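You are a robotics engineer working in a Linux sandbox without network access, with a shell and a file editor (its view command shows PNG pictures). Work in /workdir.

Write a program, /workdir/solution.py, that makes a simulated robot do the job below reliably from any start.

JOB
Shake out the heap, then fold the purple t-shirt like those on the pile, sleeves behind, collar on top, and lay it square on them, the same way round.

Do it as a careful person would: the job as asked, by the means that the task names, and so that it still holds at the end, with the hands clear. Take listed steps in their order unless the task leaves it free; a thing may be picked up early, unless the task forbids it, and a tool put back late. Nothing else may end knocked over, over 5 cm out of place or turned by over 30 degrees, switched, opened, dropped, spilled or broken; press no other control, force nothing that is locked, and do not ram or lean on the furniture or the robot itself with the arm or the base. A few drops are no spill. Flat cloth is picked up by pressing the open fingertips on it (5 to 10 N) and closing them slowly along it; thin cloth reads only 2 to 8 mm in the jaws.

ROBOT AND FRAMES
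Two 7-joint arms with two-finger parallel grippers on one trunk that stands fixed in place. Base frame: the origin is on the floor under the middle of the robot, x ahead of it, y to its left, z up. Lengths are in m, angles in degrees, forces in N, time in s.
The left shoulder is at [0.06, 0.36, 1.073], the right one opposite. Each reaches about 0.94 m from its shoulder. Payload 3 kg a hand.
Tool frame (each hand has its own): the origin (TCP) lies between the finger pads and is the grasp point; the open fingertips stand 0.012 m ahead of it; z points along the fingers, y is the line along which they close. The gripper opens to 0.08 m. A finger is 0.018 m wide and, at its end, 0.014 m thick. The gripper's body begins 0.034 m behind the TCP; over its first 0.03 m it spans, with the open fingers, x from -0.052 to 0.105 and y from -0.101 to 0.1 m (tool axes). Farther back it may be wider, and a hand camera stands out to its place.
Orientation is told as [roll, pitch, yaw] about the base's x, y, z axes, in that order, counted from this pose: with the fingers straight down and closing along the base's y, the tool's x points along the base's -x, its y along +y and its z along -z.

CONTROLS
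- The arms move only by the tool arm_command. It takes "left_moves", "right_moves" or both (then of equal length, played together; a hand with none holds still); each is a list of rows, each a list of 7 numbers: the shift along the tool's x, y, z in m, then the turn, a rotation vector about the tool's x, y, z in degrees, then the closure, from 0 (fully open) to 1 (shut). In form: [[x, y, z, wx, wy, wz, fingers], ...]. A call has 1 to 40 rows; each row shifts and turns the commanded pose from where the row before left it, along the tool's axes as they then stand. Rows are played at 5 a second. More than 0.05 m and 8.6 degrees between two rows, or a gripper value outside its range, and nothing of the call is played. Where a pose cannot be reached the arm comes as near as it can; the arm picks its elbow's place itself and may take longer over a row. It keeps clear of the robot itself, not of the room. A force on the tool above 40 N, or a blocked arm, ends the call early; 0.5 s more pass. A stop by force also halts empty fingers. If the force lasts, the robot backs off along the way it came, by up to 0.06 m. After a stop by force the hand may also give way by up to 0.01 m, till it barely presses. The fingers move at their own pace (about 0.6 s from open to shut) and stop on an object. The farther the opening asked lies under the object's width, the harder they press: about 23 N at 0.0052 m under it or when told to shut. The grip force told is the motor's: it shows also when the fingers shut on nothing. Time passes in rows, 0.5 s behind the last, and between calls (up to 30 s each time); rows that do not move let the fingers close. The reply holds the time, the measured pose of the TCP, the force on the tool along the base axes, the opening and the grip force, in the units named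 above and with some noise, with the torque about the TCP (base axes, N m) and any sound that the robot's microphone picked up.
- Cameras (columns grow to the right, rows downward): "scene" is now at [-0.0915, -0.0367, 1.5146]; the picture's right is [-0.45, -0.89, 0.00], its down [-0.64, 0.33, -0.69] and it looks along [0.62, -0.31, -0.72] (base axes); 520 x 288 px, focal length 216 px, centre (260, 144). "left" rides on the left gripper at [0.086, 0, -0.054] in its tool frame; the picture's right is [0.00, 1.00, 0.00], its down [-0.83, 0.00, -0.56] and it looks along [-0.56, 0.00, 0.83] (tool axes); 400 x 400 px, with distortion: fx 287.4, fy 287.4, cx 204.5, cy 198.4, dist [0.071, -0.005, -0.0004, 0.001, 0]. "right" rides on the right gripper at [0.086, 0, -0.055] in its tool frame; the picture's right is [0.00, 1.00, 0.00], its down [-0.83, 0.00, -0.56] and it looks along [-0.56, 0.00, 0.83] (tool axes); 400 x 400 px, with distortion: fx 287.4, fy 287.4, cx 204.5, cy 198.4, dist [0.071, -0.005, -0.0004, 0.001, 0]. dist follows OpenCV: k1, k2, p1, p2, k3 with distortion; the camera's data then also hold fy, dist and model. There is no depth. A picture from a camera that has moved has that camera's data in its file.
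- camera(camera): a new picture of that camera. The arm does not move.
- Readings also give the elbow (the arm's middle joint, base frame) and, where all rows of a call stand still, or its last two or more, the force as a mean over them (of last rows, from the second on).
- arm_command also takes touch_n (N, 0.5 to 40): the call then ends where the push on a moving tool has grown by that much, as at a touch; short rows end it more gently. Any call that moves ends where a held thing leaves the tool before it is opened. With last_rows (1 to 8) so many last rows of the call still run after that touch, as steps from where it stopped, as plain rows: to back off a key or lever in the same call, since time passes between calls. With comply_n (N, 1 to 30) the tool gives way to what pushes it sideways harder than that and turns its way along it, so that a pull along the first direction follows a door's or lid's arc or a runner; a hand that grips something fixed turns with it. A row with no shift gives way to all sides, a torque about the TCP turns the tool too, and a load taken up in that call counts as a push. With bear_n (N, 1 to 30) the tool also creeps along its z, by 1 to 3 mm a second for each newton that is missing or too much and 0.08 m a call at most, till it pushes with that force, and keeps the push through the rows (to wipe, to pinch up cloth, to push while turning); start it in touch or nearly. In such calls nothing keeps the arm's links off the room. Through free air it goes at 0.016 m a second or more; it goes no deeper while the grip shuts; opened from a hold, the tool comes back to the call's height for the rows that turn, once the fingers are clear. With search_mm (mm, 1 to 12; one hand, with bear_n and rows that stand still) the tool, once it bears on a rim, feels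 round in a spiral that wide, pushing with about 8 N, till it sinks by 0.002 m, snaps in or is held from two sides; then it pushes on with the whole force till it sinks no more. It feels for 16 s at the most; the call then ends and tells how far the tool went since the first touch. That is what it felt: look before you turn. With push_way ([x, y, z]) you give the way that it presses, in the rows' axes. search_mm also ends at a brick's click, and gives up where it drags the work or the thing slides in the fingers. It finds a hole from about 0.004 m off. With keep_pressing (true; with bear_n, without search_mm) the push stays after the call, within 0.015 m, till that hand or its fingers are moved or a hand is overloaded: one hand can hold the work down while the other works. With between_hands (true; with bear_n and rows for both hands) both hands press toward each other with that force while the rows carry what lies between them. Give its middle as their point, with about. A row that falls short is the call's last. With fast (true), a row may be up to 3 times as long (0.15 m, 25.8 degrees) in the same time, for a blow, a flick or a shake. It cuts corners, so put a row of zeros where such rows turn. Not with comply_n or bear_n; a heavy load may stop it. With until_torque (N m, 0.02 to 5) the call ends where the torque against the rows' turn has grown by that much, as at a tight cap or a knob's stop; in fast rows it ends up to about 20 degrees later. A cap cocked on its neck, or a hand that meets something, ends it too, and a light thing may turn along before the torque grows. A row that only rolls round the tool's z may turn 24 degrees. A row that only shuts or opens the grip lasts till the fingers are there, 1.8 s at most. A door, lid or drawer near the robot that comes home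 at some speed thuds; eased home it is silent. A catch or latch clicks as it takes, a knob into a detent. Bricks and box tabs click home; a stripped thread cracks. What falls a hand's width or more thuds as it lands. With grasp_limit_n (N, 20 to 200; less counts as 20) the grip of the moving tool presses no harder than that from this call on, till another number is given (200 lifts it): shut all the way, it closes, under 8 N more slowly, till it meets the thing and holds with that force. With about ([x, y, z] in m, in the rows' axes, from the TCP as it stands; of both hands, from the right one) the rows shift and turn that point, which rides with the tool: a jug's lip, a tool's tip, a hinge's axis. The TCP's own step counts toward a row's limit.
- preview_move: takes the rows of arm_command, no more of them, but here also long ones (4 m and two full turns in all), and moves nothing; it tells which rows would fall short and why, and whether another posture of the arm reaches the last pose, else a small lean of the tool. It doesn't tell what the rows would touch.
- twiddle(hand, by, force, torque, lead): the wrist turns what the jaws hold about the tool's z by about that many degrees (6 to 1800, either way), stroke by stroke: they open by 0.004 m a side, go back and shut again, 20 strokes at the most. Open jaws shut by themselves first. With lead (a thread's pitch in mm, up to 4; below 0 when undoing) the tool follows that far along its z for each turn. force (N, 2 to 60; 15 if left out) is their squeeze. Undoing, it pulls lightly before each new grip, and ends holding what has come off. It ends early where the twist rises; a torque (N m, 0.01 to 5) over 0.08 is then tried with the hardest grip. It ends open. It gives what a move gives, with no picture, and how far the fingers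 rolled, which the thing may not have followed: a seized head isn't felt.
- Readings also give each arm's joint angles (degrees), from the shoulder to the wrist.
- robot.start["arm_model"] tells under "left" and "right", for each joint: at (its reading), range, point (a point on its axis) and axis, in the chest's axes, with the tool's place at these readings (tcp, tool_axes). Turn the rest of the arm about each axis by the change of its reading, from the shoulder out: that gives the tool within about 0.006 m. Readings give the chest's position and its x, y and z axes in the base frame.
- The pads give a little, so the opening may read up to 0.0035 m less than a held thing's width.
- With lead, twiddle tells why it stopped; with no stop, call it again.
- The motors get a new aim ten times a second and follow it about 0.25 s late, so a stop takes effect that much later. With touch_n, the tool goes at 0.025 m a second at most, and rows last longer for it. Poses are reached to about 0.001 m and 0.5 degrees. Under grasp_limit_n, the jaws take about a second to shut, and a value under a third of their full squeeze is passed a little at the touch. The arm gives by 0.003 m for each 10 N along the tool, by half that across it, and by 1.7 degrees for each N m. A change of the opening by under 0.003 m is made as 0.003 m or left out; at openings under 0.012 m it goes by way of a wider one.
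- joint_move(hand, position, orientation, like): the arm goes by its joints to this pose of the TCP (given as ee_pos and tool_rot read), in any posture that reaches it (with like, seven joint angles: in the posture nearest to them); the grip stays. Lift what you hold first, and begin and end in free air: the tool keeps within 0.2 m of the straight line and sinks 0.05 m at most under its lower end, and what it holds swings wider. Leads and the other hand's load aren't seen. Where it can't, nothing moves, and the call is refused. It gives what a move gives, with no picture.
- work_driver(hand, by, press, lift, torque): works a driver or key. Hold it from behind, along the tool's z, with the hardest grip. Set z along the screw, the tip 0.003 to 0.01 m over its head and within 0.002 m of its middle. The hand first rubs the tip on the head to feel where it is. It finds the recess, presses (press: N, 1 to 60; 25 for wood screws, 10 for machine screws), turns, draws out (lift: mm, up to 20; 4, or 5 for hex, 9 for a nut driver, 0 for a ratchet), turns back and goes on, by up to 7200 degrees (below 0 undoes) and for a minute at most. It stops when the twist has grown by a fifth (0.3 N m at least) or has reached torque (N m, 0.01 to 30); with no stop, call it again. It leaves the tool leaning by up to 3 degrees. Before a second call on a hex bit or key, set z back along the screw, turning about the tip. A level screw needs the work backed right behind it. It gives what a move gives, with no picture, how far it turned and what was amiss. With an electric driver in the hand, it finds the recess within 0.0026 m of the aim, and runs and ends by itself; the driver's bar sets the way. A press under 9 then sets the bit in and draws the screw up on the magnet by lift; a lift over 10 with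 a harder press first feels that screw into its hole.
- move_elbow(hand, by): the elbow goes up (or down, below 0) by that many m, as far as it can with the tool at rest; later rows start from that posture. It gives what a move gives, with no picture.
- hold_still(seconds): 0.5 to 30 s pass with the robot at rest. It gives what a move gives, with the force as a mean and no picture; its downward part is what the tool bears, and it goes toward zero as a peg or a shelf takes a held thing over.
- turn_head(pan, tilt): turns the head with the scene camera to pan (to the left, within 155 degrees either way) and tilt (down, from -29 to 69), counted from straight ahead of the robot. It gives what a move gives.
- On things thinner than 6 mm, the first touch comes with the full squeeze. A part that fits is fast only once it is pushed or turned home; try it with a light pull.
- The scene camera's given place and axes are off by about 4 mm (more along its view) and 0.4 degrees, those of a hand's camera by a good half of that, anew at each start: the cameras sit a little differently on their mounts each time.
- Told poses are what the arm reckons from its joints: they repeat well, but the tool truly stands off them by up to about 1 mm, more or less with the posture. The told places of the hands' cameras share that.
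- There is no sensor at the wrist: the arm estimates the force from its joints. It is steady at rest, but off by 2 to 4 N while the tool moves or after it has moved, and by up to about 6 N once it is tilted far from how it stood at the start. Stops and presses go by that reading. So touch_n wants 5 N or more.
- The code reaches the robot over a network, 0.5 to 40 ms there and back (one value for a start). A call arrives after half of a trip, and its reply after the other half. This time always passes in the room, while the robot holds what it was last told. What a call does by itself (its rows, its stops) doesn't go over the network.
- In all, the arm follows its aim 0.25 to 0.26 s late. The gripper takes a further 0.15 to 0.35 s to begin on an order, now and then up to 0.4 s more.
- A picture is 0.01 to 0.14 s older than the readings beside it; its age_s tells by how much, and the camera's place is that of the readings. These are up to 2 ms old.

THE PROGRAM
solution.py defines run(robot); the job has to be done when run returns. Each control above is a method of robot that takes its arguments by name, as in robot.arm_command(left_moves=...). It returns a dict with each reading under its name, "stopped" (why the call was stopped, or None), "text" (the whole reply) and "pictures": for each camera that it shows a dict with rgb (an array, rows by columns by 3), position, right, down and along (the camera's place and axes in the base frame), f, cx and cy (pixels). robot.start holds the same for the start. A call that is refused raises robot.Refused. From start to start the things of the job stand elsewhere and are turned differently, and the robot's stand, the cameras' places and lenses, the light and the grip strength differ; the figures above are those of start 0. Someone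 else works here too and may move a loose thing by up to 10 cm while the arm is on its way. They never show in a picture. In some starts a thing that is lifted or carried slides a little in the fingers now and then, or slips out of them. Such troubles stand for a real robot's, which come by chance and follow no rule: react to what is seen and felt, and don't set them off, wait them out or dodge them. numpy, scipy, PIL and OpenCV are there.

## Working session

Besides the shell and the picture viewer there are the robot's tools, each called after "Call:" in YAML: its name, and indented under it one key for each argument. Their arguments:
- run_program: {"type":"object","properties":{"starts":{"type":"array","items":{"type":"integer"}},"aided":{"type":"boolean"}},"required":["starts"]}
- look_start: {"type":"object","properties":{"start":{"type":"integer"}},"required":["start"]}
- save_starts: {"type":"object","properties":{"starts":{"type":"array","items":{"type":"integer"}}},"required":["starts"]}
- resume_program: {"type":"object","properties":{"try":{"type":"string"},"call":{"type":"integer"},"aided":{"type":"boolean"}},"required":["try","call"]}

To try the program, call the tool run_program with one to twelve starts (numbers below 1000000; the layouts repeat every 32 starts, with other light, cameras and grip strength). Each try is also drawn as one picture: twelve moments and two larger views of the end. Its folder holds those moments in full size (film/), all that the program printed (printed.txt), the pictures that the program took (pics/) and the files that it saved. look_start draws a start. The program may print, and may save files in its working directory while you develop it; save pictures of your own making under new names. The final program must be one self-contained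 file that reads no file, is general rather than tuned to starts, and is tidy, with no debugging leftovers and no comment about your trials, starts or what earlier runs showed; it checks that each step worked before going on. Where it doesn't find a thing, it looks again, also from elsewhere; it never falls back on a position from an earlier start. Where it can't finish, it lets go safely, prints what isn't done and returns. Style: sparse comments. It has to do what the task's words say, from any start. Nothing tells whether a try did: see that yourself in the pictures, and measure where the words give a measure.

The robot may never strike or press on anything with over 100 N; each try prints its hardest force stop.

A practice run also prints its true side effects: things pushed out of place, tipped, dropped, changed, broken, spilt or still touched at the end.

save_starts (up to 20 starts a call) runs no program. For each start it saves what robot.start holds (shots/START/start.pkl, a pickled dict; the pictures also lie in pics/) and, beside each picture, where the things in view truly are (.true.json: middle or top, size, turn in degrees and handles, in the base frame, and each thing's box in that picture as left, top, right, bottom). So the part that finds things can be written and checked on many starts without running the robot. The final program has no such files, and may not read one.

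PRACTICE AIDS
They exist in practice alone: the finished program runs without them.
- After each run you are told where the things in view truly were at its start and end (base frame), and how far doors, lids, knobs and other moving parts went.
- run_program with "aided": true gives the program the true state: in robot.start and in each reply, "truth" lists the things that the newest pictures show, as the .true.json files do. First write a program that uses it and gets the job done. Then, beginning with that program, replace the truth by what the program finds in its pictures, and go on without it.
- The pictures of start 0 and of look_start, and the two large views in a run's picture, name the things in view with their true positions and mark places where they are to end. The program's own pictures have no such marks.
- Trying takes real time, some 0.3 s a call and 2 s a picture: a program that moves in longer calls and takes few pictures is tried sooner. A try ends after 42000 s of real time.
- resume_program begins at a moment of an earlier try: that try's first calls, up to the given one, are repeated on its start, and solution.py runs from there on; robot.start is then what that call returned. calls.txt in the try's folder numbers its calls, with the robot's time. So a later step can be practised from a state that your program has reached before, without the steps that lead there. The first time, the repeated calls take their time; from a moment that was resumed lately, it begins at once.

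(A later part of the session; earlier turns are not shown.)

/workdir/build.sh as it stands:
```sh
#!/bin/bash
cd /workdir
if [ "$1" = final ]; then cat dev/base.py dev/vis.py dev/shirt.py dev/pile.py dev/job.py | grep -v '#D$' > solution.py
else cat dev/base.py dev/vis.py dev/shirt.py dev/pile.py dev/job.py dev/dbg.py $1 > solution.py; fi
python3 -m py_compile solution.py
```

```bash
cd /workdir && sed -n 1,420p dev/job.py
```

```text
class Bench(Arms):
    """The arms at the table: looking at it, and taking hold of cloth."""

    def __init__(self, robot):
        super().__init__(robot)
        self.top = self.table = self.hem_line = self.pile = self.home = None
        self.fetched = self.topped = self.stacked = False
        self.ledge = dict.fromkeys((0, 90, 180, 270), 0.0)

    def spot(self, depth, across, height):
        return at(self.table.place([depth, across]), self.top + height)

    def lack(self, p, R):
        """How much room the hand's body lacks to the table, the pile and the bedpost beside the table's corner."""
        points = p + PALM @ R.T
        (depth, across), height = self.table.local(points).T, points[:, 2] - self.top
        post = np.linalg.norm([depth - 0.047, across + 0.06, np.maximum(height - 0.046, 0)], axis=0) - 0.032
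        height -= self.over_pile(points, 0.02) * (0.034 + 0.015 * self.topped)
        return max(0.007 - post.min(), 0.012 - np.maximum(height, -depth).min(), 0)

    def over_pile(self, points, margin):
        return (abs(self.pile.local(points)) < PILE / 2 + margin).all(-1)

    def pose(self, hand, p, heading, tilt=0.0):
        R = lean(hand, p, aim(heading, tilt))
        p = at(p, max(p[2], self.top + 0.018 + 0.036 * abs(R[2, 1])))
        while self.lack(p, R) > 0:
            p = p + UP * 0.003
        return p, R

    def rest(self, hand):
        return self.spot(0.02, 0.3 - 0.38 * SIDE[hand], 0.3), aim(-50 * SIDE[hand]), 0.0

    def pair(self, depth, across, height, span, tilt=25):
        return {h: self.pose(h, self.spot(depth, across - SIDE[h] * span / 2, height), self.table.heading - 60 * SIDE[h], tilt)
                for h in HANDS}

    def view(self, *hands, height=0.004):
        """The table as these hands' cameras show it, each place taken from the nearest that sees it."""
        sheets = [from_above(self.look(h), self.top + height) for h in hands]
        sheet = sheets[0]
        places = sheet.place(np.moveaxis(np.indices(sheet.seen.shape), 0, -1))
        far = [np.linalg.norm(places - self.pos(h), axis=-1) + 9 * ~s.seen for h, s in zip(hands, sheets)]
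        sheet.rgb = np.choose(np.argmin(far, 0)[..., None], [s.rgb for s in sheets])
        sheet.seen = (np.min(far, 0) < 9) & (self.table.local(places)[..., 0] < 0.57)
        snap(sheet)  #D
        return sheet

    def overview(self, left=0.14, right=0.58, height=0.004, swing=0):
        apart = {h: (self.pos(h) + [0, 0.09 * SIDE[h], 0.06],) for h in HANDS if self.span() < 0.33}
        self.path(apart, {h: (self.spot(0.1, across, 0.45), aim(self.table.heading, -8), 0.0) for h, across in zip(HANDS, (left, right))})
        self.unwind("left")
        self.unwind("right", swing)
        return self.view(*HANDS, height=height)

    def search(self, hand, find, poses, name):
        for pose in poses:
            if np.linalg.norm(self.pos(hand) - pose[0]) > 0.01:
                self.move(**{hand: (*pose, 0.0)})
                self.unwind(hand)
            pic = self.look(hand)
            found = find(pic)
            if found:
                return found, pic
        raise Trouble(f"the {name} is not in view")

    def survey(self):
        """Finds the table's corner, its height by touch, and the pile."""
        lefts = [([x, y, 1.2], aim(0, -15)) for x, y in ((0.45, 0.04), (0.5, 0.14), (0.42, -0.04))]
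        rights = [([x, y, z], aim(0, -15)) for x, y, z in ((0.58, -0.64, 1.2), (0.62, -0.8, 1.3), (0.62, -0.5, 1.3))]
        self.move(left=lefts[0], right=rights[0])
        self.table, pic = self.search("left", lambda pic: find_table(pic, 0.745), lefts, "table")
        self.move(left=(at(self.table.place([0.08, 0.1]), 0.79), aim(0)))
        self.path(dict(left=(self.pos("left") - UP * 0.06,), speed=0.012, ease=0), touch_n=5)
        self.top = self.pos("left")[2] - TIP - 0.0007 + 0.0003 * self.force("left")[2]
        self.move(left=(self.pos("left") + UP * 0.12,))
        self.table = find_table(pic, self.top) or self.table
        self.hem_line = max(0.035, self.table.local([0.7, 0.12])[1])
        self.pile = self.home = self.search("right", lambda pic: find_pile(pic, self.top + 0.036, 0), rights, "pile")[0]
        self.note(self.robot.turn_head(pan=-12, tilt=28))
        dbg("survey", self.top, self.table, self.home)  #D

    def stance(self, hand, p, heading, freedom=30, tilt=0):
        """The rotation for a pinch at p: closing across heading as nearly as reach allows, both fingertips level."""
        def cost(option):
            flip, turn, slant = option
            R = aim(heading + flip + turn, slant)
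            return (2000 * (max(stretch(hand, p, R) - REACH, 0) + self.lack(p, R)) + abs(turn) / 3 + abs(slant - tilt) / 4
                    + flip / 12 + 3 * max(abs(wrist_turn(hand, p, heading + flip + turn)) - 138, 0))

        flip, turn, slant = min(((f, t, s) for f in (0, 180) for t in range(-freedom, freedom + 1, 15)
                                 for s in range(-36, 19, 6)), key=cost)
        return aim(heading + flip + turn, slant)

    def pinch(self, goals, opening=0.055, thickness=0.004):
        """Presses the open fingertips down and closes them along the cloth; goals gives each hand its stance."""
        closure = 1 - opening / 0.08
        turned = {h: self.stance(h, at(point, self.top + TIP + max(thickness - 0.01, 0)), *rest) for h, (point, *rest) in goals.items()}
        low = {h: at(goals[h][0], self.top + thickness + 0.009 * abs(R[2, 0])) - TIP * R[:, 2] for h, R in turned.items()}
        span = np.linalg.norm(low["left"] - low["right"]) if len(low) == 2 else 1
        mark([g[0] for g in goals.values()])  #D
        if span < 0.215:
            raise Trouble("the cloth is too narrow for both hands")
        self.path({h: (low[h] + [0, 0.09 * SIDE[h], 0.16], R, closure) for h, R in turned.items() if span < 0.33},
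                  {h: (low[h] + UP * 0.066, R, closure) for h, R in turned.items()} | {"speed": 0.2 if span < 0.33 else 0.4},
                  {h: (low[h] + UP * 0.002,) for h in goals} | {"speed": 0.12})
        try:
            self.grip(goals, [*[closure] * round(1 + 250 * thickness), *np.arange(closure, 0.85, 0.09), 1, 1, 1], bear_n=6)
        except Trouble:
            self.path({h: (self.pos(h) + UP * 0.003,) for h in goals})
        if min(self.state[h + "_grip_force"] for h in goals) < 5:
            self.path({h: (self.pos(h) + UP * 0.008,) for h in goals} | {"rows": 4, "ease": 0})
        self.check(*goals)

    def holds(self, hand):
        return 0.001 <= self.width(hand) < 0.03 and self.closure[hand] == 1

    def check(self, *hands):
        for hand in hands:
            if not self.holds(hand):
                raise Trouble(f"the {hand} hand holds nothing")

    def release(self, *hands, rise=0.08):
        self.path({h: (self.pos(h) + UP * 0.002, None, 0.5) for h in hands},
                  {h: (self.pos(h) + UP * 0.01,) for h in hands} | {"rows": 3, "ease": 0},
                  {h: (self.pos(h) + UP * (rise if self.pos(h)[2] < self.top + 0.3 else 0.01),) for h in hands} | {"speed": 0.2})

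    def hoist(self, hand, depth, across):
        """The legs that lift the shirt clear of the table with one hand."""
        top = self.spot(depth, across, 0.85)
        return [{h: (at(self.pos(h), max(self.pos(h)[2], self.top + 0.13)),) for h in HANDS} | {"ease": 0.2},
                {hand: self.pose(hand, top, azimuth(hand, top), 40), OTHER[hand]: self.rest(OTHER[hand])}]

    def set_down(self, hand):
        low = self.spot(0.22, 0.3, 0.13)
        self.path(*self.hoist(hand, 0.17, 0.24), {hand: self.pose(hand, low, azimuth(hand, low), 10), "speed": 0.25})
        self.release(hand)


class PileWork(Bench):
    """The pile lies out of the left hand's reach, so it is slid to where it is needed and back."""

    def above(self, place):
        """Poses from which the right hand's camera looks down on a place, the nearest first."""
        heading, distance = azimuth("right", place), np.linalg.norm(place - SHOULDER["right"][:2])
        for height in (0.38, 0.5, 0.62):
            back = max(0.15 * height, distance - 0.85 + 0.45 * height)
            yield at(place - back * way(heading), self.top + height), aim(heading, bearing([height, back + 0.07]) - 34)

    def see_pile(self, near):
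        level = self.top + 0.036 + 0.012 * self.topped
        dbg("expect", near)  #D
        self.pile = self.search("right", lambda pic: find_pile(pic, level, near.heading, self.topped), self.above(near.origin), "pile")[0]

    def push(self, side, length, bend):
        """Pushes the pile along an arc with the open fingers and sees where it went."""
        course = [pushed(self.pile.origin, self.pile.heading, side, run, bend)
                  for run in np.linspace(0, length, int(length * (1 + abs(bend) / 500) / 0.022) + 2)]
        flip = any(abs(wrist_turn("right", push_point(*pose, side, bend, 0), pose[1] + side)) > 148 for pose in course)
        tilt, low = 7 if self.topped or flip or side == 0 else 0, 0.0045

        def leg(pose, gap, height, **pace):
            tips = at(push_point(*pose, side, bend, gap + self.ledge[side]), self.top + height)
            R = lean("right", tips + UP * TIP, aim(pose[1] + side + 180 * flip, -tilt if flip else tilt), REACH + 0.008)
            return {"right": (tips - TIP * R[:, 2] + UP * 0.054 * abs(R[2, 1]), R, 0.0)} | pace

        # The pads rise as they push, so that their friction does not jam the pile on the table.
        legs = [leg(course[0], 0.035, 0.11), leg(course[0], 0.035, 0.048, speed=0.15), leg(course[0], 0.035, low, speed=0.045, ease=0)]
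        for i in range(0, len(course) - 1, 6):
            stroke = course[i:i + 7]
            legs += [leg(pose, 0, low + 0.0012 * j, speed=0.14 if j else 0.07, ease=0) for j, pose in enumerate(stroke)]
            legs += [leg(stroke[-1], 0.015, low + 0.0012 * len(stroke)), leg(stroke[-1], 0.015, low, rows=2)]
        try:
            self.path(*legs[:-1], leg(course[-1], 0.03, 0.02), leg(course[-1], 0.035, 0.13))
        except Trouble:
            back = self.pos("right") - at(0.015 * way(course[len(course) // 2][1] + side), 0)
            self.path({"right": (back,)}, {"right": (back + UP * 0.12,)})
            return self.see_pile(Frame(*course[len(course) // 2]))
        middle, heading = course[-1]
        self.see_pile(Frame(middle, heading))
        if abs(self.pile.heading - heading) < 4:
            self.ledge[side] += np.clip((self.pile.origin - middle) @ way(heading + side), -0.008, 0.03)

    def drag(self, goal):
        """Draws the pile's middle toward goal with the fingertips pressed on its top."""
        step = at(goal - self.pile.origin, 0)
        p = at(self.pile.origin + 0.05 * way(self.table.heading + 90), self.top + 0.04 + TIP)
        R = self.stance("right", p, azimuth("right", p))
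        self.path({"right": (p + UP * 0.06, R, 0.0)}, {"right": (p + UP * 0.01,), "speed": 0.1})
        self.path({"right": (p - UP * 0.01,), "speed": 0.012, "ease": 0}, touch_n=5)
        with contextlib.suppress(Trouble):
            self.path({"rows": 3}, {"right": (self.pos("right") + step,), "speed": 0.06}, bear_n=14)
        self.move(right=(self.pos("right") + UP * 0.06,))
        self.see_pile(Frame(goal, self.pile.heading))

    def slide_pile(self, goal, near, fence=0.0):
        """Pushes the pile to goal; a long last push ends short, to be finished after a look."""
        for _ in range(9):
            miss = pile_miss(self.pile.origin, self.pile.heading, goal)
            plan = plan_pushes(self.pile, goal, self.table, fence) if miss > near else []
            dbg("plan", miss, plan)  #D
            if not plan:
                break
            side, length, bend = plan[0]
            self.push(side, length - 0.03 * (len(plan) == 1 and length > 0.08), bend)
        return pile_miss(self.pile.origin, self.pile.heading, goal)

    def park_pile(self):
        """Makes room for the length of the shirt."""
        for _ in range(3):
            corners = self.pile.place(PILE / 2 * [[1, -1], [-1, -1]])
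            lack = self.hem_line + 0.755 - self.table.local(corners)[:, 1].min()
            if lack < 0.02:
                return
            turn = np.clip(min(self.table.heading, 0) - self.pile.heading, -100 * lack, 100 * lack)
            length = lack - 0.002 * abs(turn)
            self.push(270, length, turn / length)

    def fetch_pile(self, goal, fence):
        """Draws the pile near, turns it by pushing its near end, and pushes it the rest of the way."""
        left = self.pile
        self.see_pile(left)
        if np.linalg.norm(self.pile.origin - left.origin) > 0.035:
            self.home = Frame(self.home.origin + self.pile.origin - left.origin, self.home.heading)
        self.fetched = True
        for _ in range(9):
            turn = goal.heading - self.pile.heading
            staging = self.table.place([0.125, self.table.local(goal.origin)[1] + 0.05 + 0.003 * max(turn, 0)])
            if np.linalg.norm(self.pile.origin - staging) > 0.07:
                self.drag(staging)
            elif turn > 12:
                self.push(0, turn / BEND[1], BEND[1])
            elif self.slide_pile(goal, 0.007, fence) < 0.015:
                return
            else:
                self.drag(staging)
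        raise Trouble("the pile would not come within reach of both hands")

    def return_pile(self):
        """Pushes the pile home; from beyond its place it has to be drawn."""
        self.see_pile(self.pile)
        if self.home.local(self.pile.origin).max() > 0.03 and not self.topped:
            self.drag(self.home.place([-0.01, -0.01]))
        if self.slide_pile(self.home, 0.014) > 0.035:
            raise Trouble("the pile is not back in its place")
        self.fetched = False


class Opening(PileWork):
    """From the heap to a hold by one hem corner and the shoulder above it."""

    def pick_up(self, hand):
        """Takes the heap by its top, or a shirt that lies flatter by a corner."""
        sheet = self.overview()
        mask = ndimage.binary_fill_holes(cloth(sheet))
        middle = sheet.place(np.unravel_index(np.argmax(ndimage.distance_transform_edt(mask)), mask.shape))[:2]
        aside = {OTHER[hand]: self.rest(OTHER[hand])}
        if mask.sum() * CELL ** 2 < 0.08 and not self.over_pile(middle, 0.07):
            self.path(aside | {hand: self.pose(hand, at(middle, self.top + 0.16), 0) + (0.0,)},
                      {hand: self.pose(hand, at(middle, self.top + 0.042), 0), "speed": 0.2})
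            self.grip([hand], [0.4, 1, 1, 1, 1, 1])
            if self.holds(hand):
                return
            sheet = self.overview()

        def merit(p, inward, sharp):
            depth, across = self.table.local(p).T
            handy = (np.linalg.norm(p - SHOULDER[hand][:2], axis=1) < 0.78) & (depth > 0.02) & (across > 0.1)
            return np.linalg.norm(p - middle, axis=1) + 0.04 * sharp + 2 * handy - self.over_pile(p, 0.06)

        tip, inward = best_corner(sheet, merit)
        raised = self.over_pile(tip, 0.06)
        self.path(aside)
        self.pinch({hand: (tip + (0.07 if raised else 0.03) * inward, bearing(inward))}, 0.07, 0.06 if raised else 0.008)

    def shake(self):
        """Lifts the shirt in the right hand, shakes it and tells how far it hangs down."""
        legs = self.hoist("right", 0.15, 0.27)
        top = legs[-1]["right"][0]
        self.path(*legs, *[dict(right=(top - UP * dip,), speed=0.6, ease=0) for dip in (0.11, 0, 0.11, 0)], dict(rows=2))
        self.check("right")
        sheet = upright(self.look("scene"), top + [0, 0.1, 0], top - [0, 0.1, 0])
        length = min(top[2] - sheet.points(cloth(sheet))[:, 2].min(), 0.83)
        dbg("length", length)  #D
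        return length

    def take_tail(self, hand, length):
        """Trails the lowest end of the hanging shirt on the table and pinches that."""
        toward = self.table.heading - 90
        start = self.table.place([0.15, 0.11 if hand == "left" else 0.16])
        end = start + min(length, 0.4) * way(toward)
        watch = {hand: (at(start + 0.05 * way(toward), self.top + 0.27), aim(toward if hand == "left" else 0, -8), 0.0)}
        trail = dict(right=self.pose("right", at(end, self.top + max(length - 0.19, 0.15)), azimuth("right", end), 20), speed=0.25)
        self.path(dict(right=self.pose("right", at(start, self.top + length + 0.05), azimuth("right", start), 30), speed=0.3),
                  watch | trail)
        if hand == "right":
            self.path(dict(right=(at(end, self.top + 0.2), aim(0))), dict(right=(at(end, self.top + 0.21), None, 0.0), rows=4), watch)
        tip, inward = best_corner(self.view(hand), lambda p, inward, sharp: 0.04 * sharp - p @ way(toward))
        self.pinch({hand: (tip + 0.02 * inward, toward + np.clip(wrap(bearing(inward) - toward), -45, 45), 45)})

    def spread(self, span, widest):
        """Holds the shirt up, shakes it and draws it taut."""
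        low = min(self.pos(h)[2] for h in HANDS)
        jolts = [self.pair(0.1, 0.32, height, span) | {"speed": 0.6, "ease": 0} for height in (0.64, 0.74)]
        self.path({h: (self.pos(h) + UP * 0.12,) for h in HANDS if self.pos(h)[2] < low + 0.05} | {"speed": 0.22, "ease": 0.4},
                  self.pair(0.1, 0.32, 0.74, span), *jolts, {"rows": 2})
        self.raise_elbows()
        while True:
            self.check(*HANDS)
            mask = cloth(upright(self.look("scene"), self.pos("left"), self.pos("right")))
            sag = np.argmax(mask[:, 265:285].any(1)) * CELL
            pull = (self.force("left") - self.force("right"))[:2] @ self.table.axes[1] / 2
            dbg("spread", span, sag, pull)  #D
            if sag < 0.014 or pull > 3.0 or span > widest - 0.005:
                return Hang(mask, span)
            span = min(span + np.clip(0.7 * sag, 0.015, 0.04), widest)
            self.path(self.pair(0.1, 0.32, 0.74, span) | {"speed": 0.15, "rows": 3})

    def watch(self, hand, goal):
        """Lets go with this hand and looks at a place with its camera."""
        self.release(hand, rise=0.04)
        heading = np.clip(azimuth(hand, goal), -35, 35)
        self.move(**{hand: self.pose(hand, at(goal - 0.05 * way(heading), self.top + 0.3), heading, -12) + (0.0,)})
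        return self.view(hand)

    def take_corner(self, hang, hand, sideways):
        """Trails the shirt onto the table and moves one hand over to a corner that hangs free."""
        span, (along, depth) = hang.span, hang.corner(sideways)
        expected = unit([1, -sideways]) @ self.table.axes
        across = np.clip(0.3 - 0.08 * SIDE[hand] - along, max(span / 2 - 0.08, 0.2), span / 2 + 0.1)
        self.path(self.pair(-0.03, max(across, 0.28), depth + 0.1, span),
                  self.pair(-0.03, max(across, 0.28), depth - 0.03, span) | {"speed": 0.25},
                  self.pair(0.33, across, max(depth - 0.2, 0.15), span, 10) | {"speed": 0.25})
        goal = self.table.place([0.06, across + along])
        tip, inward = best_corner(self.watch(hand, goal), lambda p, inward, sharp:
                                  0.06 * sharp + 0.06 * inward @ expected - np.linalg.norm(p - goal, axis=1) / 2 - 0.4 * p[:, 0])
        point = tip + 0.02 * inward
        point += self.table.axes[0] * max(0.015 - self.table.local(point)[0], 0)
        self.pinch({hand: (point, np.clip(bearing(inward), -45, 45), 45)})
        span = np.hypot(depth, along - SIDE[hand] * span / 2) - 0.025
        return self.spread(span - 0.01, min(span + 0.08, 0.8))

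    def take_shoulder(self, hang):
        """Lays the shirt toward the robot, so that its far layer is on top, and takes the shoulder of that layer."""
        span, depth, across = hang.span, hang.corner()[1], hang.span / 2 - 0.04
        self.path(self.pair(0.33, across, depth + 0.05, span) | {"speed": 0.3},
                  self.pair(0.0, across, 0.17, span, 0) | {"speed": 0.22})
        sheet = self.watch("right", self.table.place([0.28, 0.42]))
        cuff = best_corner(sheet, lambda p, inward, sharp: self.table.local(p) @ [1, 0.15] + 0.02 * sharp)
        shoulder = best_corner(sheet, lambda p, inward, sharp:
                               0.1 * self.table.local(p)[:, 1] - abs(np.linalg.norm(p - cuff[0], axis=1) - 0.22))
        found = np.linalg.norm(shoulder[0] - cuff[0]) > 0.17 and shoulder[0][1] < cuff[0][1]
        tip, inward = shoulder if found else cuff
        self.pinch({"right": (tip + 0.02 * inward, 115, 15)}, opening=0.05)
        return self.spread(0.58, 0.67) if found else self.spread(0.5, 0.8)

    def hang_by_tails(self, fewest):
        """Shakes the shirt and takes its lowest end until it hangs at full length; the left hand takes the last one."""
        if not self.holds("right"):
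            self.park_pile()
            self.pick_up("right")
            fewest = 0
        length = self.shake()
        for count in range(3):
            if length > 0.72 and count >= fewest:
                break
            self.take_tail("right", length)
            length = self.shake()
        self.take_tail("left", length)
        return self.spread(min(self.span() + 0.04, 0.75), 0.8)

    def open_out(self):
        hang = self.hang_by_tails(1)
        for _ in range(7):
            hold = hang.hold()
            dbg("hold", hold)  #D
            if hold == "hem and shoulder":
                return
            if hold == "tangle":
                break
            if hold == "hem and far cuff":
                hang = self.take_shoulder(hang)
            else:
                hang = self.take_corner(hang, *NEXT_CORNER[hold])
        raise Trouble("the shirt did not open out")


class Flattening(Opening):
    """From the hold by hem and shoulder to a strip as wide as the pile."""

    def lay_out(self, hem):
        """Draws the shirt over the table's front edge until it lies flat; the left hand holds it hem from its middle."""
        depth = next(d for d in np.arange(0.37, 0.2, -0.005)
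                     if np.linalg.norm(self.table.place([d, self.hem_line]) - SHOULDER["left"][:2]) < 0.845)
        shirt = Frame(self.table.place([depth - FOLD, self.hem_line + 0.005]), self.table.heading + 5)
        held = {"left": (hem, 0.015), "right": (FOLD, 0.01 + np.sqrt(self.span() ** 2 - (hem - FOLD) ** 2))}

        def leg(back, height, farthest, **pace):
            return {h: self.pose(h, at(shirt.place([min(u - back, farthest), v]), self.top + height), shirt.heading - 75 * SIDE[h])
                    for h, (u, v) in held.items()} | pace

        self.path(leg(0, 0.58, -0.28, speed=0.3), leg(0, 0.24, -0.28, speed=0.3),
                  leg(0.07, 0.14, FOLD + 0.015, speed=0.2, ease=0.3), leg(0, 0.025, FOLD, speed=0.15))
        self.check(*HANDS)
        self.release(*HANDS)
        return Frame(shirt.place([0.02, 0]), shirt.heading)

    def inspect(self, guess):
        """Looks at the laid shirt: its frame, its inner points in that, whether the print shows, and how far it is off flat."""
        sheet = self.overview()
        shirt, misses = fit_pattern(sheet, ndimage.binary_fill_holes(cloth(sheet)), guess, RIM[(RIM[:, 0] < 0.1) & (RIM[:, 0] > -0.28)])
        inner = shirt.local(inside(sheet, INSET))
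        printed = (abs(shirt.local(sheet.points(sheet.seen & ~purple(sheet.rgb))) - [-0.02, 0.43]) < [0.1, 0.11]).all(1).sum()
        dbg("flat", guess, shirt, np.percentile(abs(misses), [50, 90, 100]), far_edge(inner), printed)  #D
        mark(shirt.place(RIM), 1)  #D
        return shirt, inner, printed > 60, np.percentile(abs(misses), 85)

    def turn_over(self, shirt, inner):
```

```bash
cd /workdir && sed -n 420,660p dev/job.py
```

```text
    def turn_over(self, shirt, inner):
        """Lifts the shirt by the near fold line and lays it on its other face, which folds that side in."""
        line = inner[abs(inner @ [1, 0.02] + 0.113) < 0.002]
        if len(line) == 0 or np.ptp(line[:, 1]) < 0.5:
            raise Trouble("the shirt lies crumpled")
        hem, shoulder = line[np.argmin(line[:, 1])], line[np.argmax(line[:, 1])]
        self.pinch({"left": (shirt.place(hem + [0, 0.003]), shirt.heading - 90, 0),
                    "right": (shirt.place(shoulder - [0, 0.004]), shirt.heading + 90, 0, -6)}, opening=0.045)
        if self.width("left") < 0.0026:
            # With only one layer held, the hem would fall open.
            self.release("left", rise=0.03)
            self.pinch({"left": (shirt.place(hem + [0, 0.018]), shirt.heading - 90, 0)})
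        self.spread(self.span() - 0.005, 0.66)
        return self.lay_out(0.115)

    def fold_side(self, shirt, inner):
        """Draws the shirt nearer by its near side and folds that in, with its sleeve."""
        # The strip narrows toward the hem, so that the hem stays hidden under the chest.
        slope, offset = np.polyfit(STATIONS, far_edge(inner) - 0.226 - 0.07 * STATIONS, 1)
        crease = Frame(shirt.place([offset, 0]), shirt.heading + bearing([1, slope]))
        inner = inner[(self.table.local(shirt.place(inner)) > [0.03, 0.02]).all(1) & (inner[:, 0] > -0.31)]
        corners = {h: shirt.place(inner[np.argmin((inner - corner) @ unit(inward) + 0.3 * np.linalg.norm(inner - corner, axis=1))])
                   for h, corner, inward in (("left", HEM * [-1, 1], [1, 1]), ("right", CUFF * [-1, 1], [1, -0.2]))}
        held = {h: crease.local(corners[h]) for h in HANDS}
        dbg("side", held, crease)  #D
        tilts = {"left": -24, "right": 0}
        self.pinch({h: (corners[h], crease.heading - 80 * SIDE[h], 0, tilts[h]) for h in HANDS}, opening=0.04)
        crease = Frame(self.table.place([0.04, self.hem_line + 0.04]), self.table.heading - 2)

        def leg(outward, upward, height, short=0.0, **pace):
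            roll = Rot.from_rotvec([0, 15, 0], degrees=True).as_matrix()
            return {h: (at(crease.place([outward * u - short, v]), self.top + height + upward * abs(u)),
                        roll @ aim(crease.heading - 80 * SIDE[h], tilts[h])) for h, (u, v) in held.items()} | pace

        self.path({h: (self.pos(h) + UP * 0.02,) for h in HANDS} | {"speed": 0.1}, leg(1, 0, 0.035, -0.01, speed=0.12),
                  leg(0.6, 0.6, 0.02, speed=0.2, ease=0.2), leg(0, 0.88, 0.005, 0.01, speed=0.2, ease=0),
                  leg(-0.6, 0.5, 0.015, 0.025, speed=0.15, ease=0), leg(-1, 0, 0.03, 0.03, speed=0.12, ease=0.3))
        self.check(*HANDS)
        self.release(*HANDS)

    def make_strip(self):
        """Ends with the shirt face down, both sides and sleeves folded onto its back."""
        self.open_out()
        shirt, inner, printed, error = self.inspect(self.lay_out(HEM[0] - 0.015))
        for _ in range(4):
            shirt, inner, printed, error = self.inspect(self.turn_over(shirt, inner))
            if not printed and max(error, *abs(far_edge(inner) - 0.128 - 0.062 * STATIONS)) < 0.025:
                return self.fold_side(shirt, inner)
            if error > 0.033:
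                break
        raise Trouble("the shirt would not lie flat")


class Job(Flattening):
    """From the strip to a packet that is rolled over onto the pile."""

    def measure(self, sheet, expected, tolerance):
        """Checks the size of the folded shirt and gives the frame on its middle line."""
        box, size = fit_box(sheet.outline(cloth(sheet)), self.table.heading)
        dbg("box", box, size)  #D
        if (abs(size - expected) > tolerance).any():
            raise Trouble("a fold came out the wrong size")
        points = box.local(inside(sheet, 0))
        left, right = (points[abs(points[:, 1] - v) < 0.012].mean(0) for v in (0.04 - size[1] / 2, size[1] / 2 - 0.065))
        return Frame(box.place((left + right) / 2), box.heading + bearing((right - left)[::-1]))

    def take_end(self, sheet, box, end, thickness, outward=0.0, limit=1.0):
        """Pinches the near and the far corner of the left end (-1) or the right one (1); gives their frame and places in it."""
        inner = box.local(inside(sheet, 0.0135))
        corners = np.array([inner[np.argmax(inner @ [-SIDE[h], end] - (inner[:, 1] > limit))] for h in HANDS])
        corners[:, 0] += max(0.111 - np.ptp(corners[:, 0]) / 2, outward) * np.array([-1, 1])
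        self.pinch({h: (box.place(corner), box.heading + 6 - 64 * SIDE[h], 0, 15 - 3 * SIDE[h])
                    for h, corner in zip(HANDS, corners)}, 0.04 + outward, thickness)
        dbg("corners", box, corners)  #D
        middle = [0, corners[:, 1].mean()]
        return Frame(box.place(middle), box.heading), corners - middle

    def lift(self):
        return {h: (self.pos(h) + UP * 0.03,) for h in HANDS} | {"speed": 0.1, "ease": 0.2}

    def abreast(self, frame, held, along, height, tilt=26, **pace):
        """Both hands across the strip, the left one at its near edge."""
        return {h: self.pose(h, at(frame.place(place + [0, along]), self.top + height), frame.heading + 5 - 65 * SIDE[h], tilt)
                for h, place in zip(HANDS, held)} | {"speed": 0.16, "ease": 0.2} | pace

    def glance(self, frame, back=0.1):
        """As the head's camera sees it: how far along frame the collar lies, and the two edges so far back from it."""
        sheet = from_above(self.look("scene"), self.top + 0.006)
        snap(sheet)  #D
        across, along = frame.local(sheet.points(cloth(sheet))).T
        collar = along[abs(across) < 0.11].max(initial=-1)
        band = across[abs(along - collar + back) < 0.03]
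        return collar, np.percentile(band, [2, 98]) if len(band) else np.zeros(2)

    def fold_across(self):
        """Draws the strip to the left by its hem and lays the hem on the shoulders."""
        sheet = self.overview(0.14, self.hem_line + 0.55, 0.008, 35)
        strip = self.measure(sheet, STRIP, 0.04)
        before = self.glance(strip, 0.2)[1]
        hem, held = self.take_end(sheet, strip, -1, 0.006, 0.005)
        # The fingers have only the side flaps, so the hem is taut with the hands a little farther apart.
        apart = np.array([[-0.01, 0], [0.01, 0]])
        self.path(self.lift(), self.abreast(hem, held + apart, -0.015, 0.14), self.abreast(hem, held + apart, -0.1, 0.335, 32, ease=0.5))
        self.check(*HANDS)
        collar, edges = self.glance(hem)
        dbg("drawn", collar, before, edges)  #D
        collar, drift = np.clip(collar, 0.32, 0.44), 0.6 * np.mean(edges - before) * (np.ptp(edges - before) < 0.035)
        self.path(*[self.abreast(hem, held * [1, mirror] + wide * apart + [drift, 0], collar - back, height, 24)
                    for back, height, mirror, wide in ((0.39, 0.275, 0, 1), (0.26, 0.18, -0.5, 1), (0.14, 0.095, -1, 1), (0.04, 0.04, -1, 0.4))])
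        self.check(*HANDS)
        self.release(*HANDS)

    def double_back(self):
        """Begins to roll the packet over: draws it left by its fold and lays that on the collar, whose frame it gives."""
        sheet = self.overview(0.12, 0.5, 0.012, 35)
        fold, held = self.take_end(sheet, self.measure(sheet, [0.28, 0.335], 0.04), -1, 0.011)
        along = max(fold.local([self.table.place([0.16, -0.06]), [0.73, 0.19]])[:, 1])
        self.path(self.lift(), self.abreast(fold, held, -0.04, 0.11), self.abreast(fold, held, along, 0.195, 30, ease=0.5))
        self.check(*HANDS)
        collar = self.glance(fold)[0]
        dbg("drawn", collar - along)  #D
        collar = np.clip(collar, along + 0.16, along + 0.29)
        self.path(self.abreast(fold, held * [1, 0], collar - 0.14, 0.145), self.abreast(fold, held * [1, -1], collar - 0.03, 0.045, 22))
        self.check(*HANDS)
        self.release(*HANDS)
        return Frame(fold.place([0, collar]), fold.heading)

    def see_doubled(self, collar):
        """The doubled packet, the frame in the middle of its right edge, and where in that the final fold belongs."""
        sheet = self.overview(0.1, 0.48, 0.025, 35)
        middle = collar.local(self.measure(sheet, [0.28, 0.19], 0.05).origin)[0]
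        across, along = collar.local(sheet.outline(cloth(sheet))).T
        left = np.median(along[(abs(across - middle) < 0.1) & (along < along.mean())])
        return sheet, Frame(collar.place([middle, along.max()]), collar.heading), 0.33 + 2 * left - along.max()

    def stack(self, collar):
        """Brings the pile's collar up to the packet's and rolls the packet onto it."""
        edge = self.see_doubled(collar)[1]
        for skew in range(11):
            berth = Frame(edge.place([0, 0.008]), edge.heading - skew)
            if np.linalg.norm(berth.place([-0.125, 0.355]) - SHOULDER["left"][:2]) < 0.88:
                break
        goal = Frame(berth.place([0, COLLAR]), berth.heading + 90)
        dbg("berth", edge, skew, goal)  #D
        self.move(left=self.rest("left"))
        self.fetch_pile(goal, self.table.local(edge.origin)[1] - 0.012)
        sheet, edge, line = self.see_doubled(collar)
        dbg("roll", line)  #D
        held = self.take_end(sheet, edge, 1, 0.018, limit=max(line, -0.08))[1]
        berth = Frame(self.pile.place([COLLAR, 0]), self.pile.heading - 90)
        self.topped = True

        def leg(share, along, height, tilt, **pace):
            frame = Frame(edge.origin + share * (berth.origin - edge.origin), edge.heading + share * (berth.heading - edge.heading))
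            return self.abreast(frame, (held - share * held.mean(0)) * [1, 1 - share], along, height, tilt, **pace)

        self.path(self.lift(), leg(0, 0.03, 0.11, 20), leg(0.6, 0.19, 0.145, 26), leg(1, 0.3, 0.115, 22), leg(1, 0.355, 0.075, 18, ease=0.6))
        self.check(*HANDS)
        self.release(*HANDS)
        self.stacked = True

    def judge(self):
        """Checks the shirt's edges against those of the pile."""
        self.path({h: (self.pos(h) + [0, 0.09 * SIDE[h], 0.06],) for h in HANDS}, {"left": self.rest("left")},
                  {"right": (*next(self.above(self.pile.origin)), 0.0)})
        sheet = self.view("right", height=0.05)
        outline = Frame(self.pile.place([0.004, 0]), self.pile.heading - 90).local(sheet.outline(cloth(sheet)))
        beyond = np.c_[-outline, outline] - np.tile(PACKET / 2, 2)
        edges = np.array([np.percentile([-1, *beyond[beyond.argmax(1) == side, side]], 70) for side in range(4)])
        jut = (beyond.max(0) - np.maximum(edges, 0)).max()
        dbg("judge", edges, beyond.max(0), shows_print(sheet))  #D
        if max(*abs(edges), *abs(edges[:2] + edges[2:])) > 0.023 or jut > 0.015 or not shows_print(sheet):
            raise Trouble("the shirt does not lie neatly on the pile")

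    def clear_table(self):
        """Leaves the shirt on the table or in the right hand alone, and a fetched pile back in its place."""
        self.stacked = False
        for hand in HANDS:
            if self.closure[hand] > 0.1 and not self.holds(hand):
                self.release(hand)
        if self.fetched:
            self.release("right")
            if not self.holds("left"):
                self.pick_up("left")
            self.path(*self.hoist("left", 0.15, -0.04))
            self.topped = False
            self.return_pile()
        if self.holds("left"):
            self.release("left") if self.holds("right") else self.set_down("left")

    def fold(self):
        self.clear_table()
        self.make_strip()
        self.fold_across()
        self.stack(self.double_back())
        self.judge()

    def tidy(self):
        """Puts the pile back and ends with the hands empty and clear."""
        if not self.stacked:
            self.clear_table()
        if self.holds("right"):
            self.set_down("right")
        self.move(left=self.rest("left"))
        self.return_pile()
        self.move(right=(self.spot(0, 0.42, 0.35), aim(0), 0.0))

    def persist(self, step, tries, until=np.inf):
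        """Begins a step anew after a trouble, and tells whether it was done."""
        for _ in range(tries):
            try:
                step()
                return True
            except (Trouble, self.robot.Refused) as trouble:
                print(f"{step.__name__}: {trouble}")
                dbg("TROUBLE", trouble)  #D
            if self.state["time"] > until:
                break
        return False


def run(robot):
    job = Job(robot)
    if not job.persist(job.survey, 2):
        print("Not done: the table or the pile was not found, so the shirt is not folded.")
        return
    if not job.persist(job.fold, 15, PATIENCE):
        print("Not done: the shirt does not lie neatly folded on the pile.")
    if not job.persist(job.tidy, 3):
        print("Not done: the pile is not back in its place.")
        with contextlib.suppress(Trouble, robot.Refused):
            job.release(*HANDS)
```

```bash
cd /workdir && cat dev/vis.py dev/shirt.py dev/pile.py dev/dbg.py
```

```text
class Sheet:
    """A picture redrawn on a plane: cell (row, column) lies at origin + (row * rows + column * columns) * CELL."""

    def __init__(self, pic, origin, rows, columns, size):
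        self.origin, self.axes = np.asarray(origin, float), np.array([rows, columns], float)
        cells = np.moveaxis(np.indices([int(s / CELL) for s in size]), 0, -1)
        self.uv = project(pic, self.place(cells)).astype(np.float32)
        self.rgb = self.draw(pic["rgb"])
        self.seen = self.draw(clear_view(pic).astype(np.uint8) * 255) > 250

    def draw(self, image):
        return cv2.remap(image, self.uv[..., 0], self.uv[..., 1], cv2.INTER_LINEAR)

    def place(self, cells):
        return self.origin + np.asarray(cells) * CELL @ self.axes

    def cell(self, points):
        points = np.asarray(points, float)
        n = points.shape[-1]
        return (points - self.origin[:n]) @ self.axes[:, :n].T / CELL

    def points(self, mask):
        return self.place(np.argwhere(mask))

    def outline(self, mask):
        contours = cv2.findContours(mask.astype(np.uint8), cv2.RETR_EXTERNAL, cv2.CHAIN_APPROX_NONE)[0]
        return self.place(max(contours, key=len)[:, 0, ::-1])

    def sample(self, image, points):
        return ndimage.map_coordinates(image.astype(np.float32), np.moveaxis(self.cell(points), -1, 0), order=1, mode="nearest")


def clear_view(pic):
    seen = np.ones(pic["rgb"].shape[:2], np.uint8)
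    seen[:3], seen[-3:], seen[:, :3], seen[:, -3:] = 0, 0, 0, 0
    for corners in pic.get("fingers", ()):
        cv2.fillConvexPoly(seen, cv2.convexHull(project(pic, corners).astype(np.int32)), 0)
    return seen > 0


def finger_corners(p, R, width):
    shape = np.array([(x, y, z) for x in (-0.012, 0.012) for z, ys in ((0.015, (-0.003, 0.017)), (-0.036, (0.003, 0.04)))
                      for y in ys]) + [0, width / 2, 0]
    return [p + (shape * [1, s, 1]) @ R.T for s in (1, -1)]


def from_above(pic, z):
    return Sheet(pic, [1.15, 0.45, z], [-1, 0, 0], [0, -1, 0], (0.9, 1.6))


def fit_box(points, heading):
    """The tightest rectangle: a frame in its middle, turned as nearly to heading as it goes, and its size in that."""
    middle, _, angle = cv2.minAreaRect((points[:, :2] * 1000).astype(np.float32))
    box = Frame(np.array(middle) / 1000, heading + wrap(4 * (angle - heading)) / 4)
    return box, np.ptp(box.local(points), axis=0)


def find_table(pic, z):
    """The frame at the table's front left corner."""
    sheet = from_above(pic, z)
    tone = cv2.GaussianBlur(np.log(sheet.rgb.astype(np.float32) + 20), (0, 0), 1.5)
    step = np.hypot(*np.gradient(tone, axis=(0, 1))).max(-1)
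    plain = ndimage.binary_erosion(sheet.seen & (step < 0.036), iterations=8)
    labels, count = ndimage.label(plain)
    ahead = sheet.place(np.moveaxis(np.indices(plain.shape), 0, -1))
    inner = labels[plain & (ahead[..., 0] > 0.52) & (ahead[..., 1] < 0.1) & ~purple(sheet.rgb)]
    if len(inner) < 1000:
        return None
    top = labels == np.argmax(np.bincount(inner))
    border = top & ~ndimage.binary_erosion(top) & ndimage.binary_erosion(sheet.seen, iterations=14)
    normals = np.stack(np.gradient(ndimage.gaussian_filter(top.astype(np.float32), 3)), -1)[border]
    rim = sheet.points(border)[:, :2]
    best = None
    for heading in np.arange(-15, 15.1, 0.25):
        votes, corner = [], np.zeros(2)
        for outward in (way(heading + 180), way(heading + 90)):
            facing = normals @ outward > 0.9 * np.linalg.norm(normals, axis=1)
            counts, edges = np.histogram(rim[facing] @ outward, np.arange(-1, 1, CELL))
            counts = ndimage.gaussian_filter1d(counts.astype(float), 1.0)
            votes.append(counts.max())
            corner += outward * (edges[np.argmax(counts)] + 11 * CELL)
        if best is None or sum(votes) > sum(best[0]):
            best = votes, corner, heading
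    return Frame(*best[1:]) if min(best[0]) > 10 else None


def find_pile(pic, z, heading, topped=False):
    """The frame of the pile, which is topped once the purple shirt lies on it."""
    sheet = from_above(pic, z)
    r, g, b = np.moveaxis(np.log(cv2.GaussianBlur(sheet.rgb, (0, 0), 1.0).astype(np.float32) + 8), -1, 0)
    yellow = g - b
    wood = np.percentile(yellow[sheet.seen & ~purple(sheet.rgb)], 35)
    mask = sheet.seen & (yellow > wood + 0.36) & (r - g < 0.5 * yellow) & (r > g - 0.1) & (g > np.median(g[sheet.seen]) - 0.4)
    if topped:
        mask = ndimage.binary_closing(mask | sheet.seen & purple(sheet.rgb), iterations=3)
    mask = largest(ndimage.binary_opening(ndimage.binary_fill_holes(mask), iterations=3))
    if mask.sum() * CELL ** 2 < 0.04:
        return None
    pile, size = fit_box(sheet.outline(mask), heading)
    dbg("pile", pile, size)  #D
    return pile if abs(size - PILE).max() < (0.08 if topped else 0.03) else None


# The flat shirt, as (across from its middle line, up from its hem).
HEM, CUFF, NECK = np.array([0.233, 0.0]), np.array([0.345, 0.522]), np.array([0.074, 0.672])
HALF = np.array([HEM, (0.233, 0.395), (0.275, 0.378), CUFF, (0.088, 0.654), NECK, (0.04, 0.652)])
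PATTERN = np.vstack([HALF, HALF[::-1] * [-1, 1]])
RIM = np.vstack([np.linspace(p, q, int(np.linalg.norm(q - p) / 0.02), endpoint=False)
                 for p, q in zip(PATTERN, np.roll(PATTERN, -1, 0))])
FOLD = 0.13
STRIP, PACKET = np.array([0.278, 0.67]), np.array([0.28, 0.358])
COLLAR = 0.193
INSET = 0.016
STATIONS = np.arange(0.1, 0.61, 0.05)
# For each hold: the hand that moves on to a hanging corner, and how far to the right that corner is sought.
NEXT_CORNER = {"cuffs": ("left", -0.8), "hems": ("right", 0.8), "cuff and far hem": ("right", 0.2),
               "side and hem": ("left", 0.0), "hem and side": ("right", 0.0)}


def upright(pic, a, b):
    """The picture on the upright plane through a and b; columns run from a toward b."""
    along = unit(at(b - a, 0))
    return Sheet(pic, (a + b) / 2 - 0.55 * along, -UP, along, (0.9, 1.1))


def cloth(sheet):
    mask = largest(ndimage.binary_opening(purple(sheet.rgb) & sheet.seen, iterations=2))
    if mask.sum() * CELL ** 2 < 0.003:
        raise Trouble("the shirt is not in view")
    return mask


def inside(sheet, inset):
    """The shirt's points that lie at least inset within its outline."""
    points = sheet.points(ndimage.distance_transform_edt(ndimage.binary_fill_holes(cloth(sheet))) * CELL > inset)
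    if len(points) * CELL ** 2 < 0.01:
        raise Trouble("the shirt lies crumpled")
    return points


def far_edge(inner):
    return np.array([inner[abs(inner[:, 1] - v) < 0.02, 0].max(initial=0) + INSET for v in STATIONS])


def shows_print(sheet):
    mask = cloth(sheet)
    return (ndimage.binary_fill_holes(mask) & ~mask & sheet.seen).sum() * CELL ** 2 > 0.001


def best_corner(sheet, merit):
    """The point of the shirt's outline, and the way inward there, that merit(points, inward, sharpness) likes best."""
    mask = ndimage.binary_fill_holes(cloth(sheet))
    points = sheet.outline(mask)[:, :2]
    points = points[sheet.sample(ndimage.binary_erosion(sheet.seen, iterations=6), points) > 0.5]
    if not len(points):
        raise Trouble("no edge of the shirt is in view")
    soft = cv2.GaussianBlur(mask.astype(np.float32), (0, 0), 0.016 / CELL)
    inward = np.stack([sheet.sample(g, points) for g in np.gradient(soft)], -1) @ sheet.axes[:, :2]
    inward /= np.linalg.norm(inward, axis=1, keepdims=True) + 1e-9
    best = np.argmax(merit(points, inward, 2 - 4 * sheet.sample(soft, points)))
    return points[best], inward[best]


class Hang:
    """The outline of a shirt that hangs taut between the hands, as (right of their middle, below them)."""

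    def __init__(self, mask, span):
        self.points, self.span = np.argwhere(ndimage.binary_fill_holes(mask))[:, ::-1] * CELL - [0.55, 0], span

    def corner(self, sideways=0.0):
        return self.points[np.argmax(self.points @ [sideways, 1])]

    def depth(self, from_left):
        return self.points[abs(self.points[:, 0] + self.span / 2 - from_left) < 0.005, 1].max(initial=0)

    def hold(self):
        """What the left and the right hand have hold of."""
        (along, depth), area = self.corner(), len(self.points) * CELL ** 2
        foot = np.ptp(self.points[self.points[:, 1] > depth - 0.1, 0])
        dbg("hang", self.span, along, depth, area, foot, self.depth(0.06))  #D
        if self.span < 0.5 and depth > 0.58 and foot > 0.28:
            return "hems"
        if area < 0.125 or self.span < 0.45:
            return "tangle"
        if 0.46 < depth < 0.56 and foot > (0.4 if self.span > 0.66 else 0.345):
            return "cuffs"
        if self.span > 0.63 and depth < 0.51:
            if foot > 0.45:
                return "tangle"
            if along > -0.06 and self.depth(0.12) > self.depth(self.span - 0.12):
                return "cuff and far hem"
            return "hem and far cuff" if area > 0.15 else "hem and side"
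        if along > 0.14 and self.span > 0.575 and self.depth(0.06) > 0.3 and self.depth(self.span - 0.02) > 0.35:
            return "hem and shoulder"
        return "side and hem" if along > 0 and self.depth(0.06) < 0.3 else "hem and side"


def fit_pattern(sheet, mask, guess, rim):
    """The frame near guess that puts these pattern points on the outline, and each one's distance outside it."""
    outside = (ndimage.distance_transform_edt(~mask) - ndimage.distance_transform_edt(mask)) * CELL

    def frame(v):
        return Frame(guess.origin + v[:2], guess.heading + 100 * v[2])

    def misses(v):
        return sheet.sample(outside, frame(v).place(rim))

    fits = [optimize.least_squares(misses, [x, y, 0], bounds=(-0.14, 0.14), loss="cauchy", f_scale=0.005, max_nfev=30)
            for x in (-0.02, 0.02) for y in (-0.03, 0.02, 0.07)]
    best = min(fits, key=lambda fit: fit.cost)
    return frame(best.x), best.fun


def pushed(middle, heading, side, length, bend):
    """The pile after a push toward side (counted from its heading) along an arc of bend degrees a metre."""
    turn = length * bend
    return middle + length * np.sinc(turn / 360) * way(heading + side + turn / 2), heading + turn


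def push_point(middle, heading, side, bend, gap):
    """Where the fingers stand for that push: the tighter the arc, the farther from the middle of the edge."""
    depth, width = (np.where(side % 180 == turn, *PILE) for turn in (0, 90))
    aside = np.clip(bend / 2500, 0.065 - width / 2, width / 2 - 0.065)
    return middle - (depth / 2 + 0.016 + gap) * way(heading + side) + aside * way(heading + side - 90)


def pile_miss(middle, heading, goal):
    """How far the pile's ends are from goal's; the collar's end counts most."""
    collar, fold = (np.linalg.norm((middle + u * way(heading)).T - goal.place([u, 0]), axis=-1) for u in (0.19, -0.19))
    return 0.75 * collar + 0.25 * fold


def plan_pushes(pile, goal, table, fence):
    """Up to three pushes (side, length, bend) toward goal that stay in reach, on the table and right of fence."""
    def pushes(plans):
        return [(90 * np.round(side) % 360, length * (length > 0.006), bend * np.where(np.round(side) % 2, *BEND))
                for side, length, bend in plans]

    def cost(plans):
        middle, heading, total = pile.origin[:, None], pile.heading, 0
        for side, length, bend in pushes(plans):
            for share in (0, 0.5, 1):
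                pose = pushed(middle, heading, side, share * length, bend)
                fingers = push_point(*pose, side, bend, 0.035 * (share == 0)).T
                depth, across = table.local(pose[0].T).T
                left = across - [0.14, 0.18] @ abs(way(pose[1] - table.heading))
                beyond = [np.linalg.norm(fingers - SHOULDER["right"][:2], axis=1) - 0.8, fence + 0.06 - table.local(fingers)[:, 1]]
                beyond += [0.085 - depth, depth - 0.37, fence - left] if share else []
                total += (length > 0) * (0.0007 + 3 * np.maximum(beyond, 0).sum(0))
            middle, heading = pose
            total += length * (0.01 + (bend / 2500) ** 2)
        return total + pile_miss(middle, heading, goal)

    random = np.random.default_rng(0)
    plans = random.uniform([[0], [0], [-1]], [[4], [0.6], [1]], (3, 3, 6000)) ** [[1], [2], [1]]
    for scatter in np.geomspace(0.3, 0.01, 40):
        best = plans[..., np.argsort(cost(plans))[:200]]
        change = random.normal(0, [[0.25], [0.2 * scatter], [2 * scatter]], (3, 3, 3000))
        plans = np.dstack([best, np.clip(best.repeat(15, -1) + change, [[-9], [0], [-1]], [[9], [0.4], [1]])])
    return [tuple(map(float, push)) for push in pushes(best[..., 0]) if push[1]]


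import sys, time
LOG = open("trace.txt", "w")
def _f(x):
    if isinstance(x, Frame): return "Frame(%s,%.1f)" % (_f(x.origin), x.heading)
    if isinstance(x, dict): return "{" + ",".join("%s:%s" % (k, _f(v)) for k, v in x.items()) + "}"
    if isinstance(x, (list, tuple, np.ndarray)): return "[" + ",".join(map(_f, x)) + "]"
    return "%.4g" % round(x, 4) if isinstance(x, (float, np.floating)) else str(x)
def dbg(*a):
    print("#", *map(_f, a), file=LOG, flush=True)
LAST = []
def snap(sheet):
    im = sheet.rgb[..., ::-1].copy(); im[~sheet.seen] //= 3
    LAST[:] = [sheet, im, "v%03d.jpg" % CALLS[0]]
    cv2.imwrite(LAST[2], im, [cv2.IMWRITE_JPEG_QUALITY, 95])
def mark(points, r=4):
    if not LAST: return
    for c in LAST[0].cell(np.array(points)[:, :2]): cv2.circle(LAST[1], (int(c[1]), int(c[0])), r, (0, 255, 0) if r > 1 else (0, 0, 255), 1)
    cv2.imwrite(LAST[2], LAST[1], [cv2.IMWRITE_JPEG_QUALITY, 95])
_note = Arms.note
CALLS = [0]
def _noted(self, reply):
    _note(self, reply); CALLS[0] += 1
    f, names = sys._getframe(1), []
    while f and f.f_code.co_name != "run":
        if f.f_code.co_name not in ("play", "path", "move", "<listcomp>"): names.append(f.f_code.co_name)
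        f = f.f_back
    s = self.state
    if reply.get("pictures") and names[0] == "look":
        print("%d %.1f %s %s" % (CALLS[0], s["time"], "<".join(names[:3]), list(reply["pictures"])), file=LOG)
        for x in reply.get("truth", []):
            if "purple" in x["name"]: print("    T", _f(x.get("own_corners")), _f(x.get("neck")), x.get("lies_open"), file=LOG)
            if "folded" in x["name"] and set(names) & {"see_pile"}: print("    P", x["name"][7], x["centre"], x["yaw"] + 90, file=LOG)
    else:
        print("%d %.1f %s" % (CALLS[0], s["time"], "<".join(names[:3])), time.strftime("%H:%M:%S"), reply.get("stopped") or "", file=LOG)
        for h in HANDS:
            print("    " + h[0], _f(s[h + "_ee_pos"]), _f(np.round(s[h + "_tool_rot"])), "F", _f(s[h + "_contact_force"]), "w", s[h + "_width"], s[h + "_grip_force"], "e", _f(np.round(s[h + "_elbow"], 2)), "q", _f(np.round(s[h + "_joint angles"])), file=LOG)
        for l in s["text"].split("\n"):
            if l and not l.startswith(("left_", "right_", "chest", "head", "time", "taken", "left joints allow", "right joints allow", "stopped")): print("    !", l, file=LOG)
    LOG.flush()
    return reply
Arms.note = _noted
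```

```bash
cd /workdir && ./build.sh dev/x6.py && tail -5 solution.py && cp -r dev dev_027
```

```text
    return reply
Arms.note = _noted


PATIENCE = 170
```

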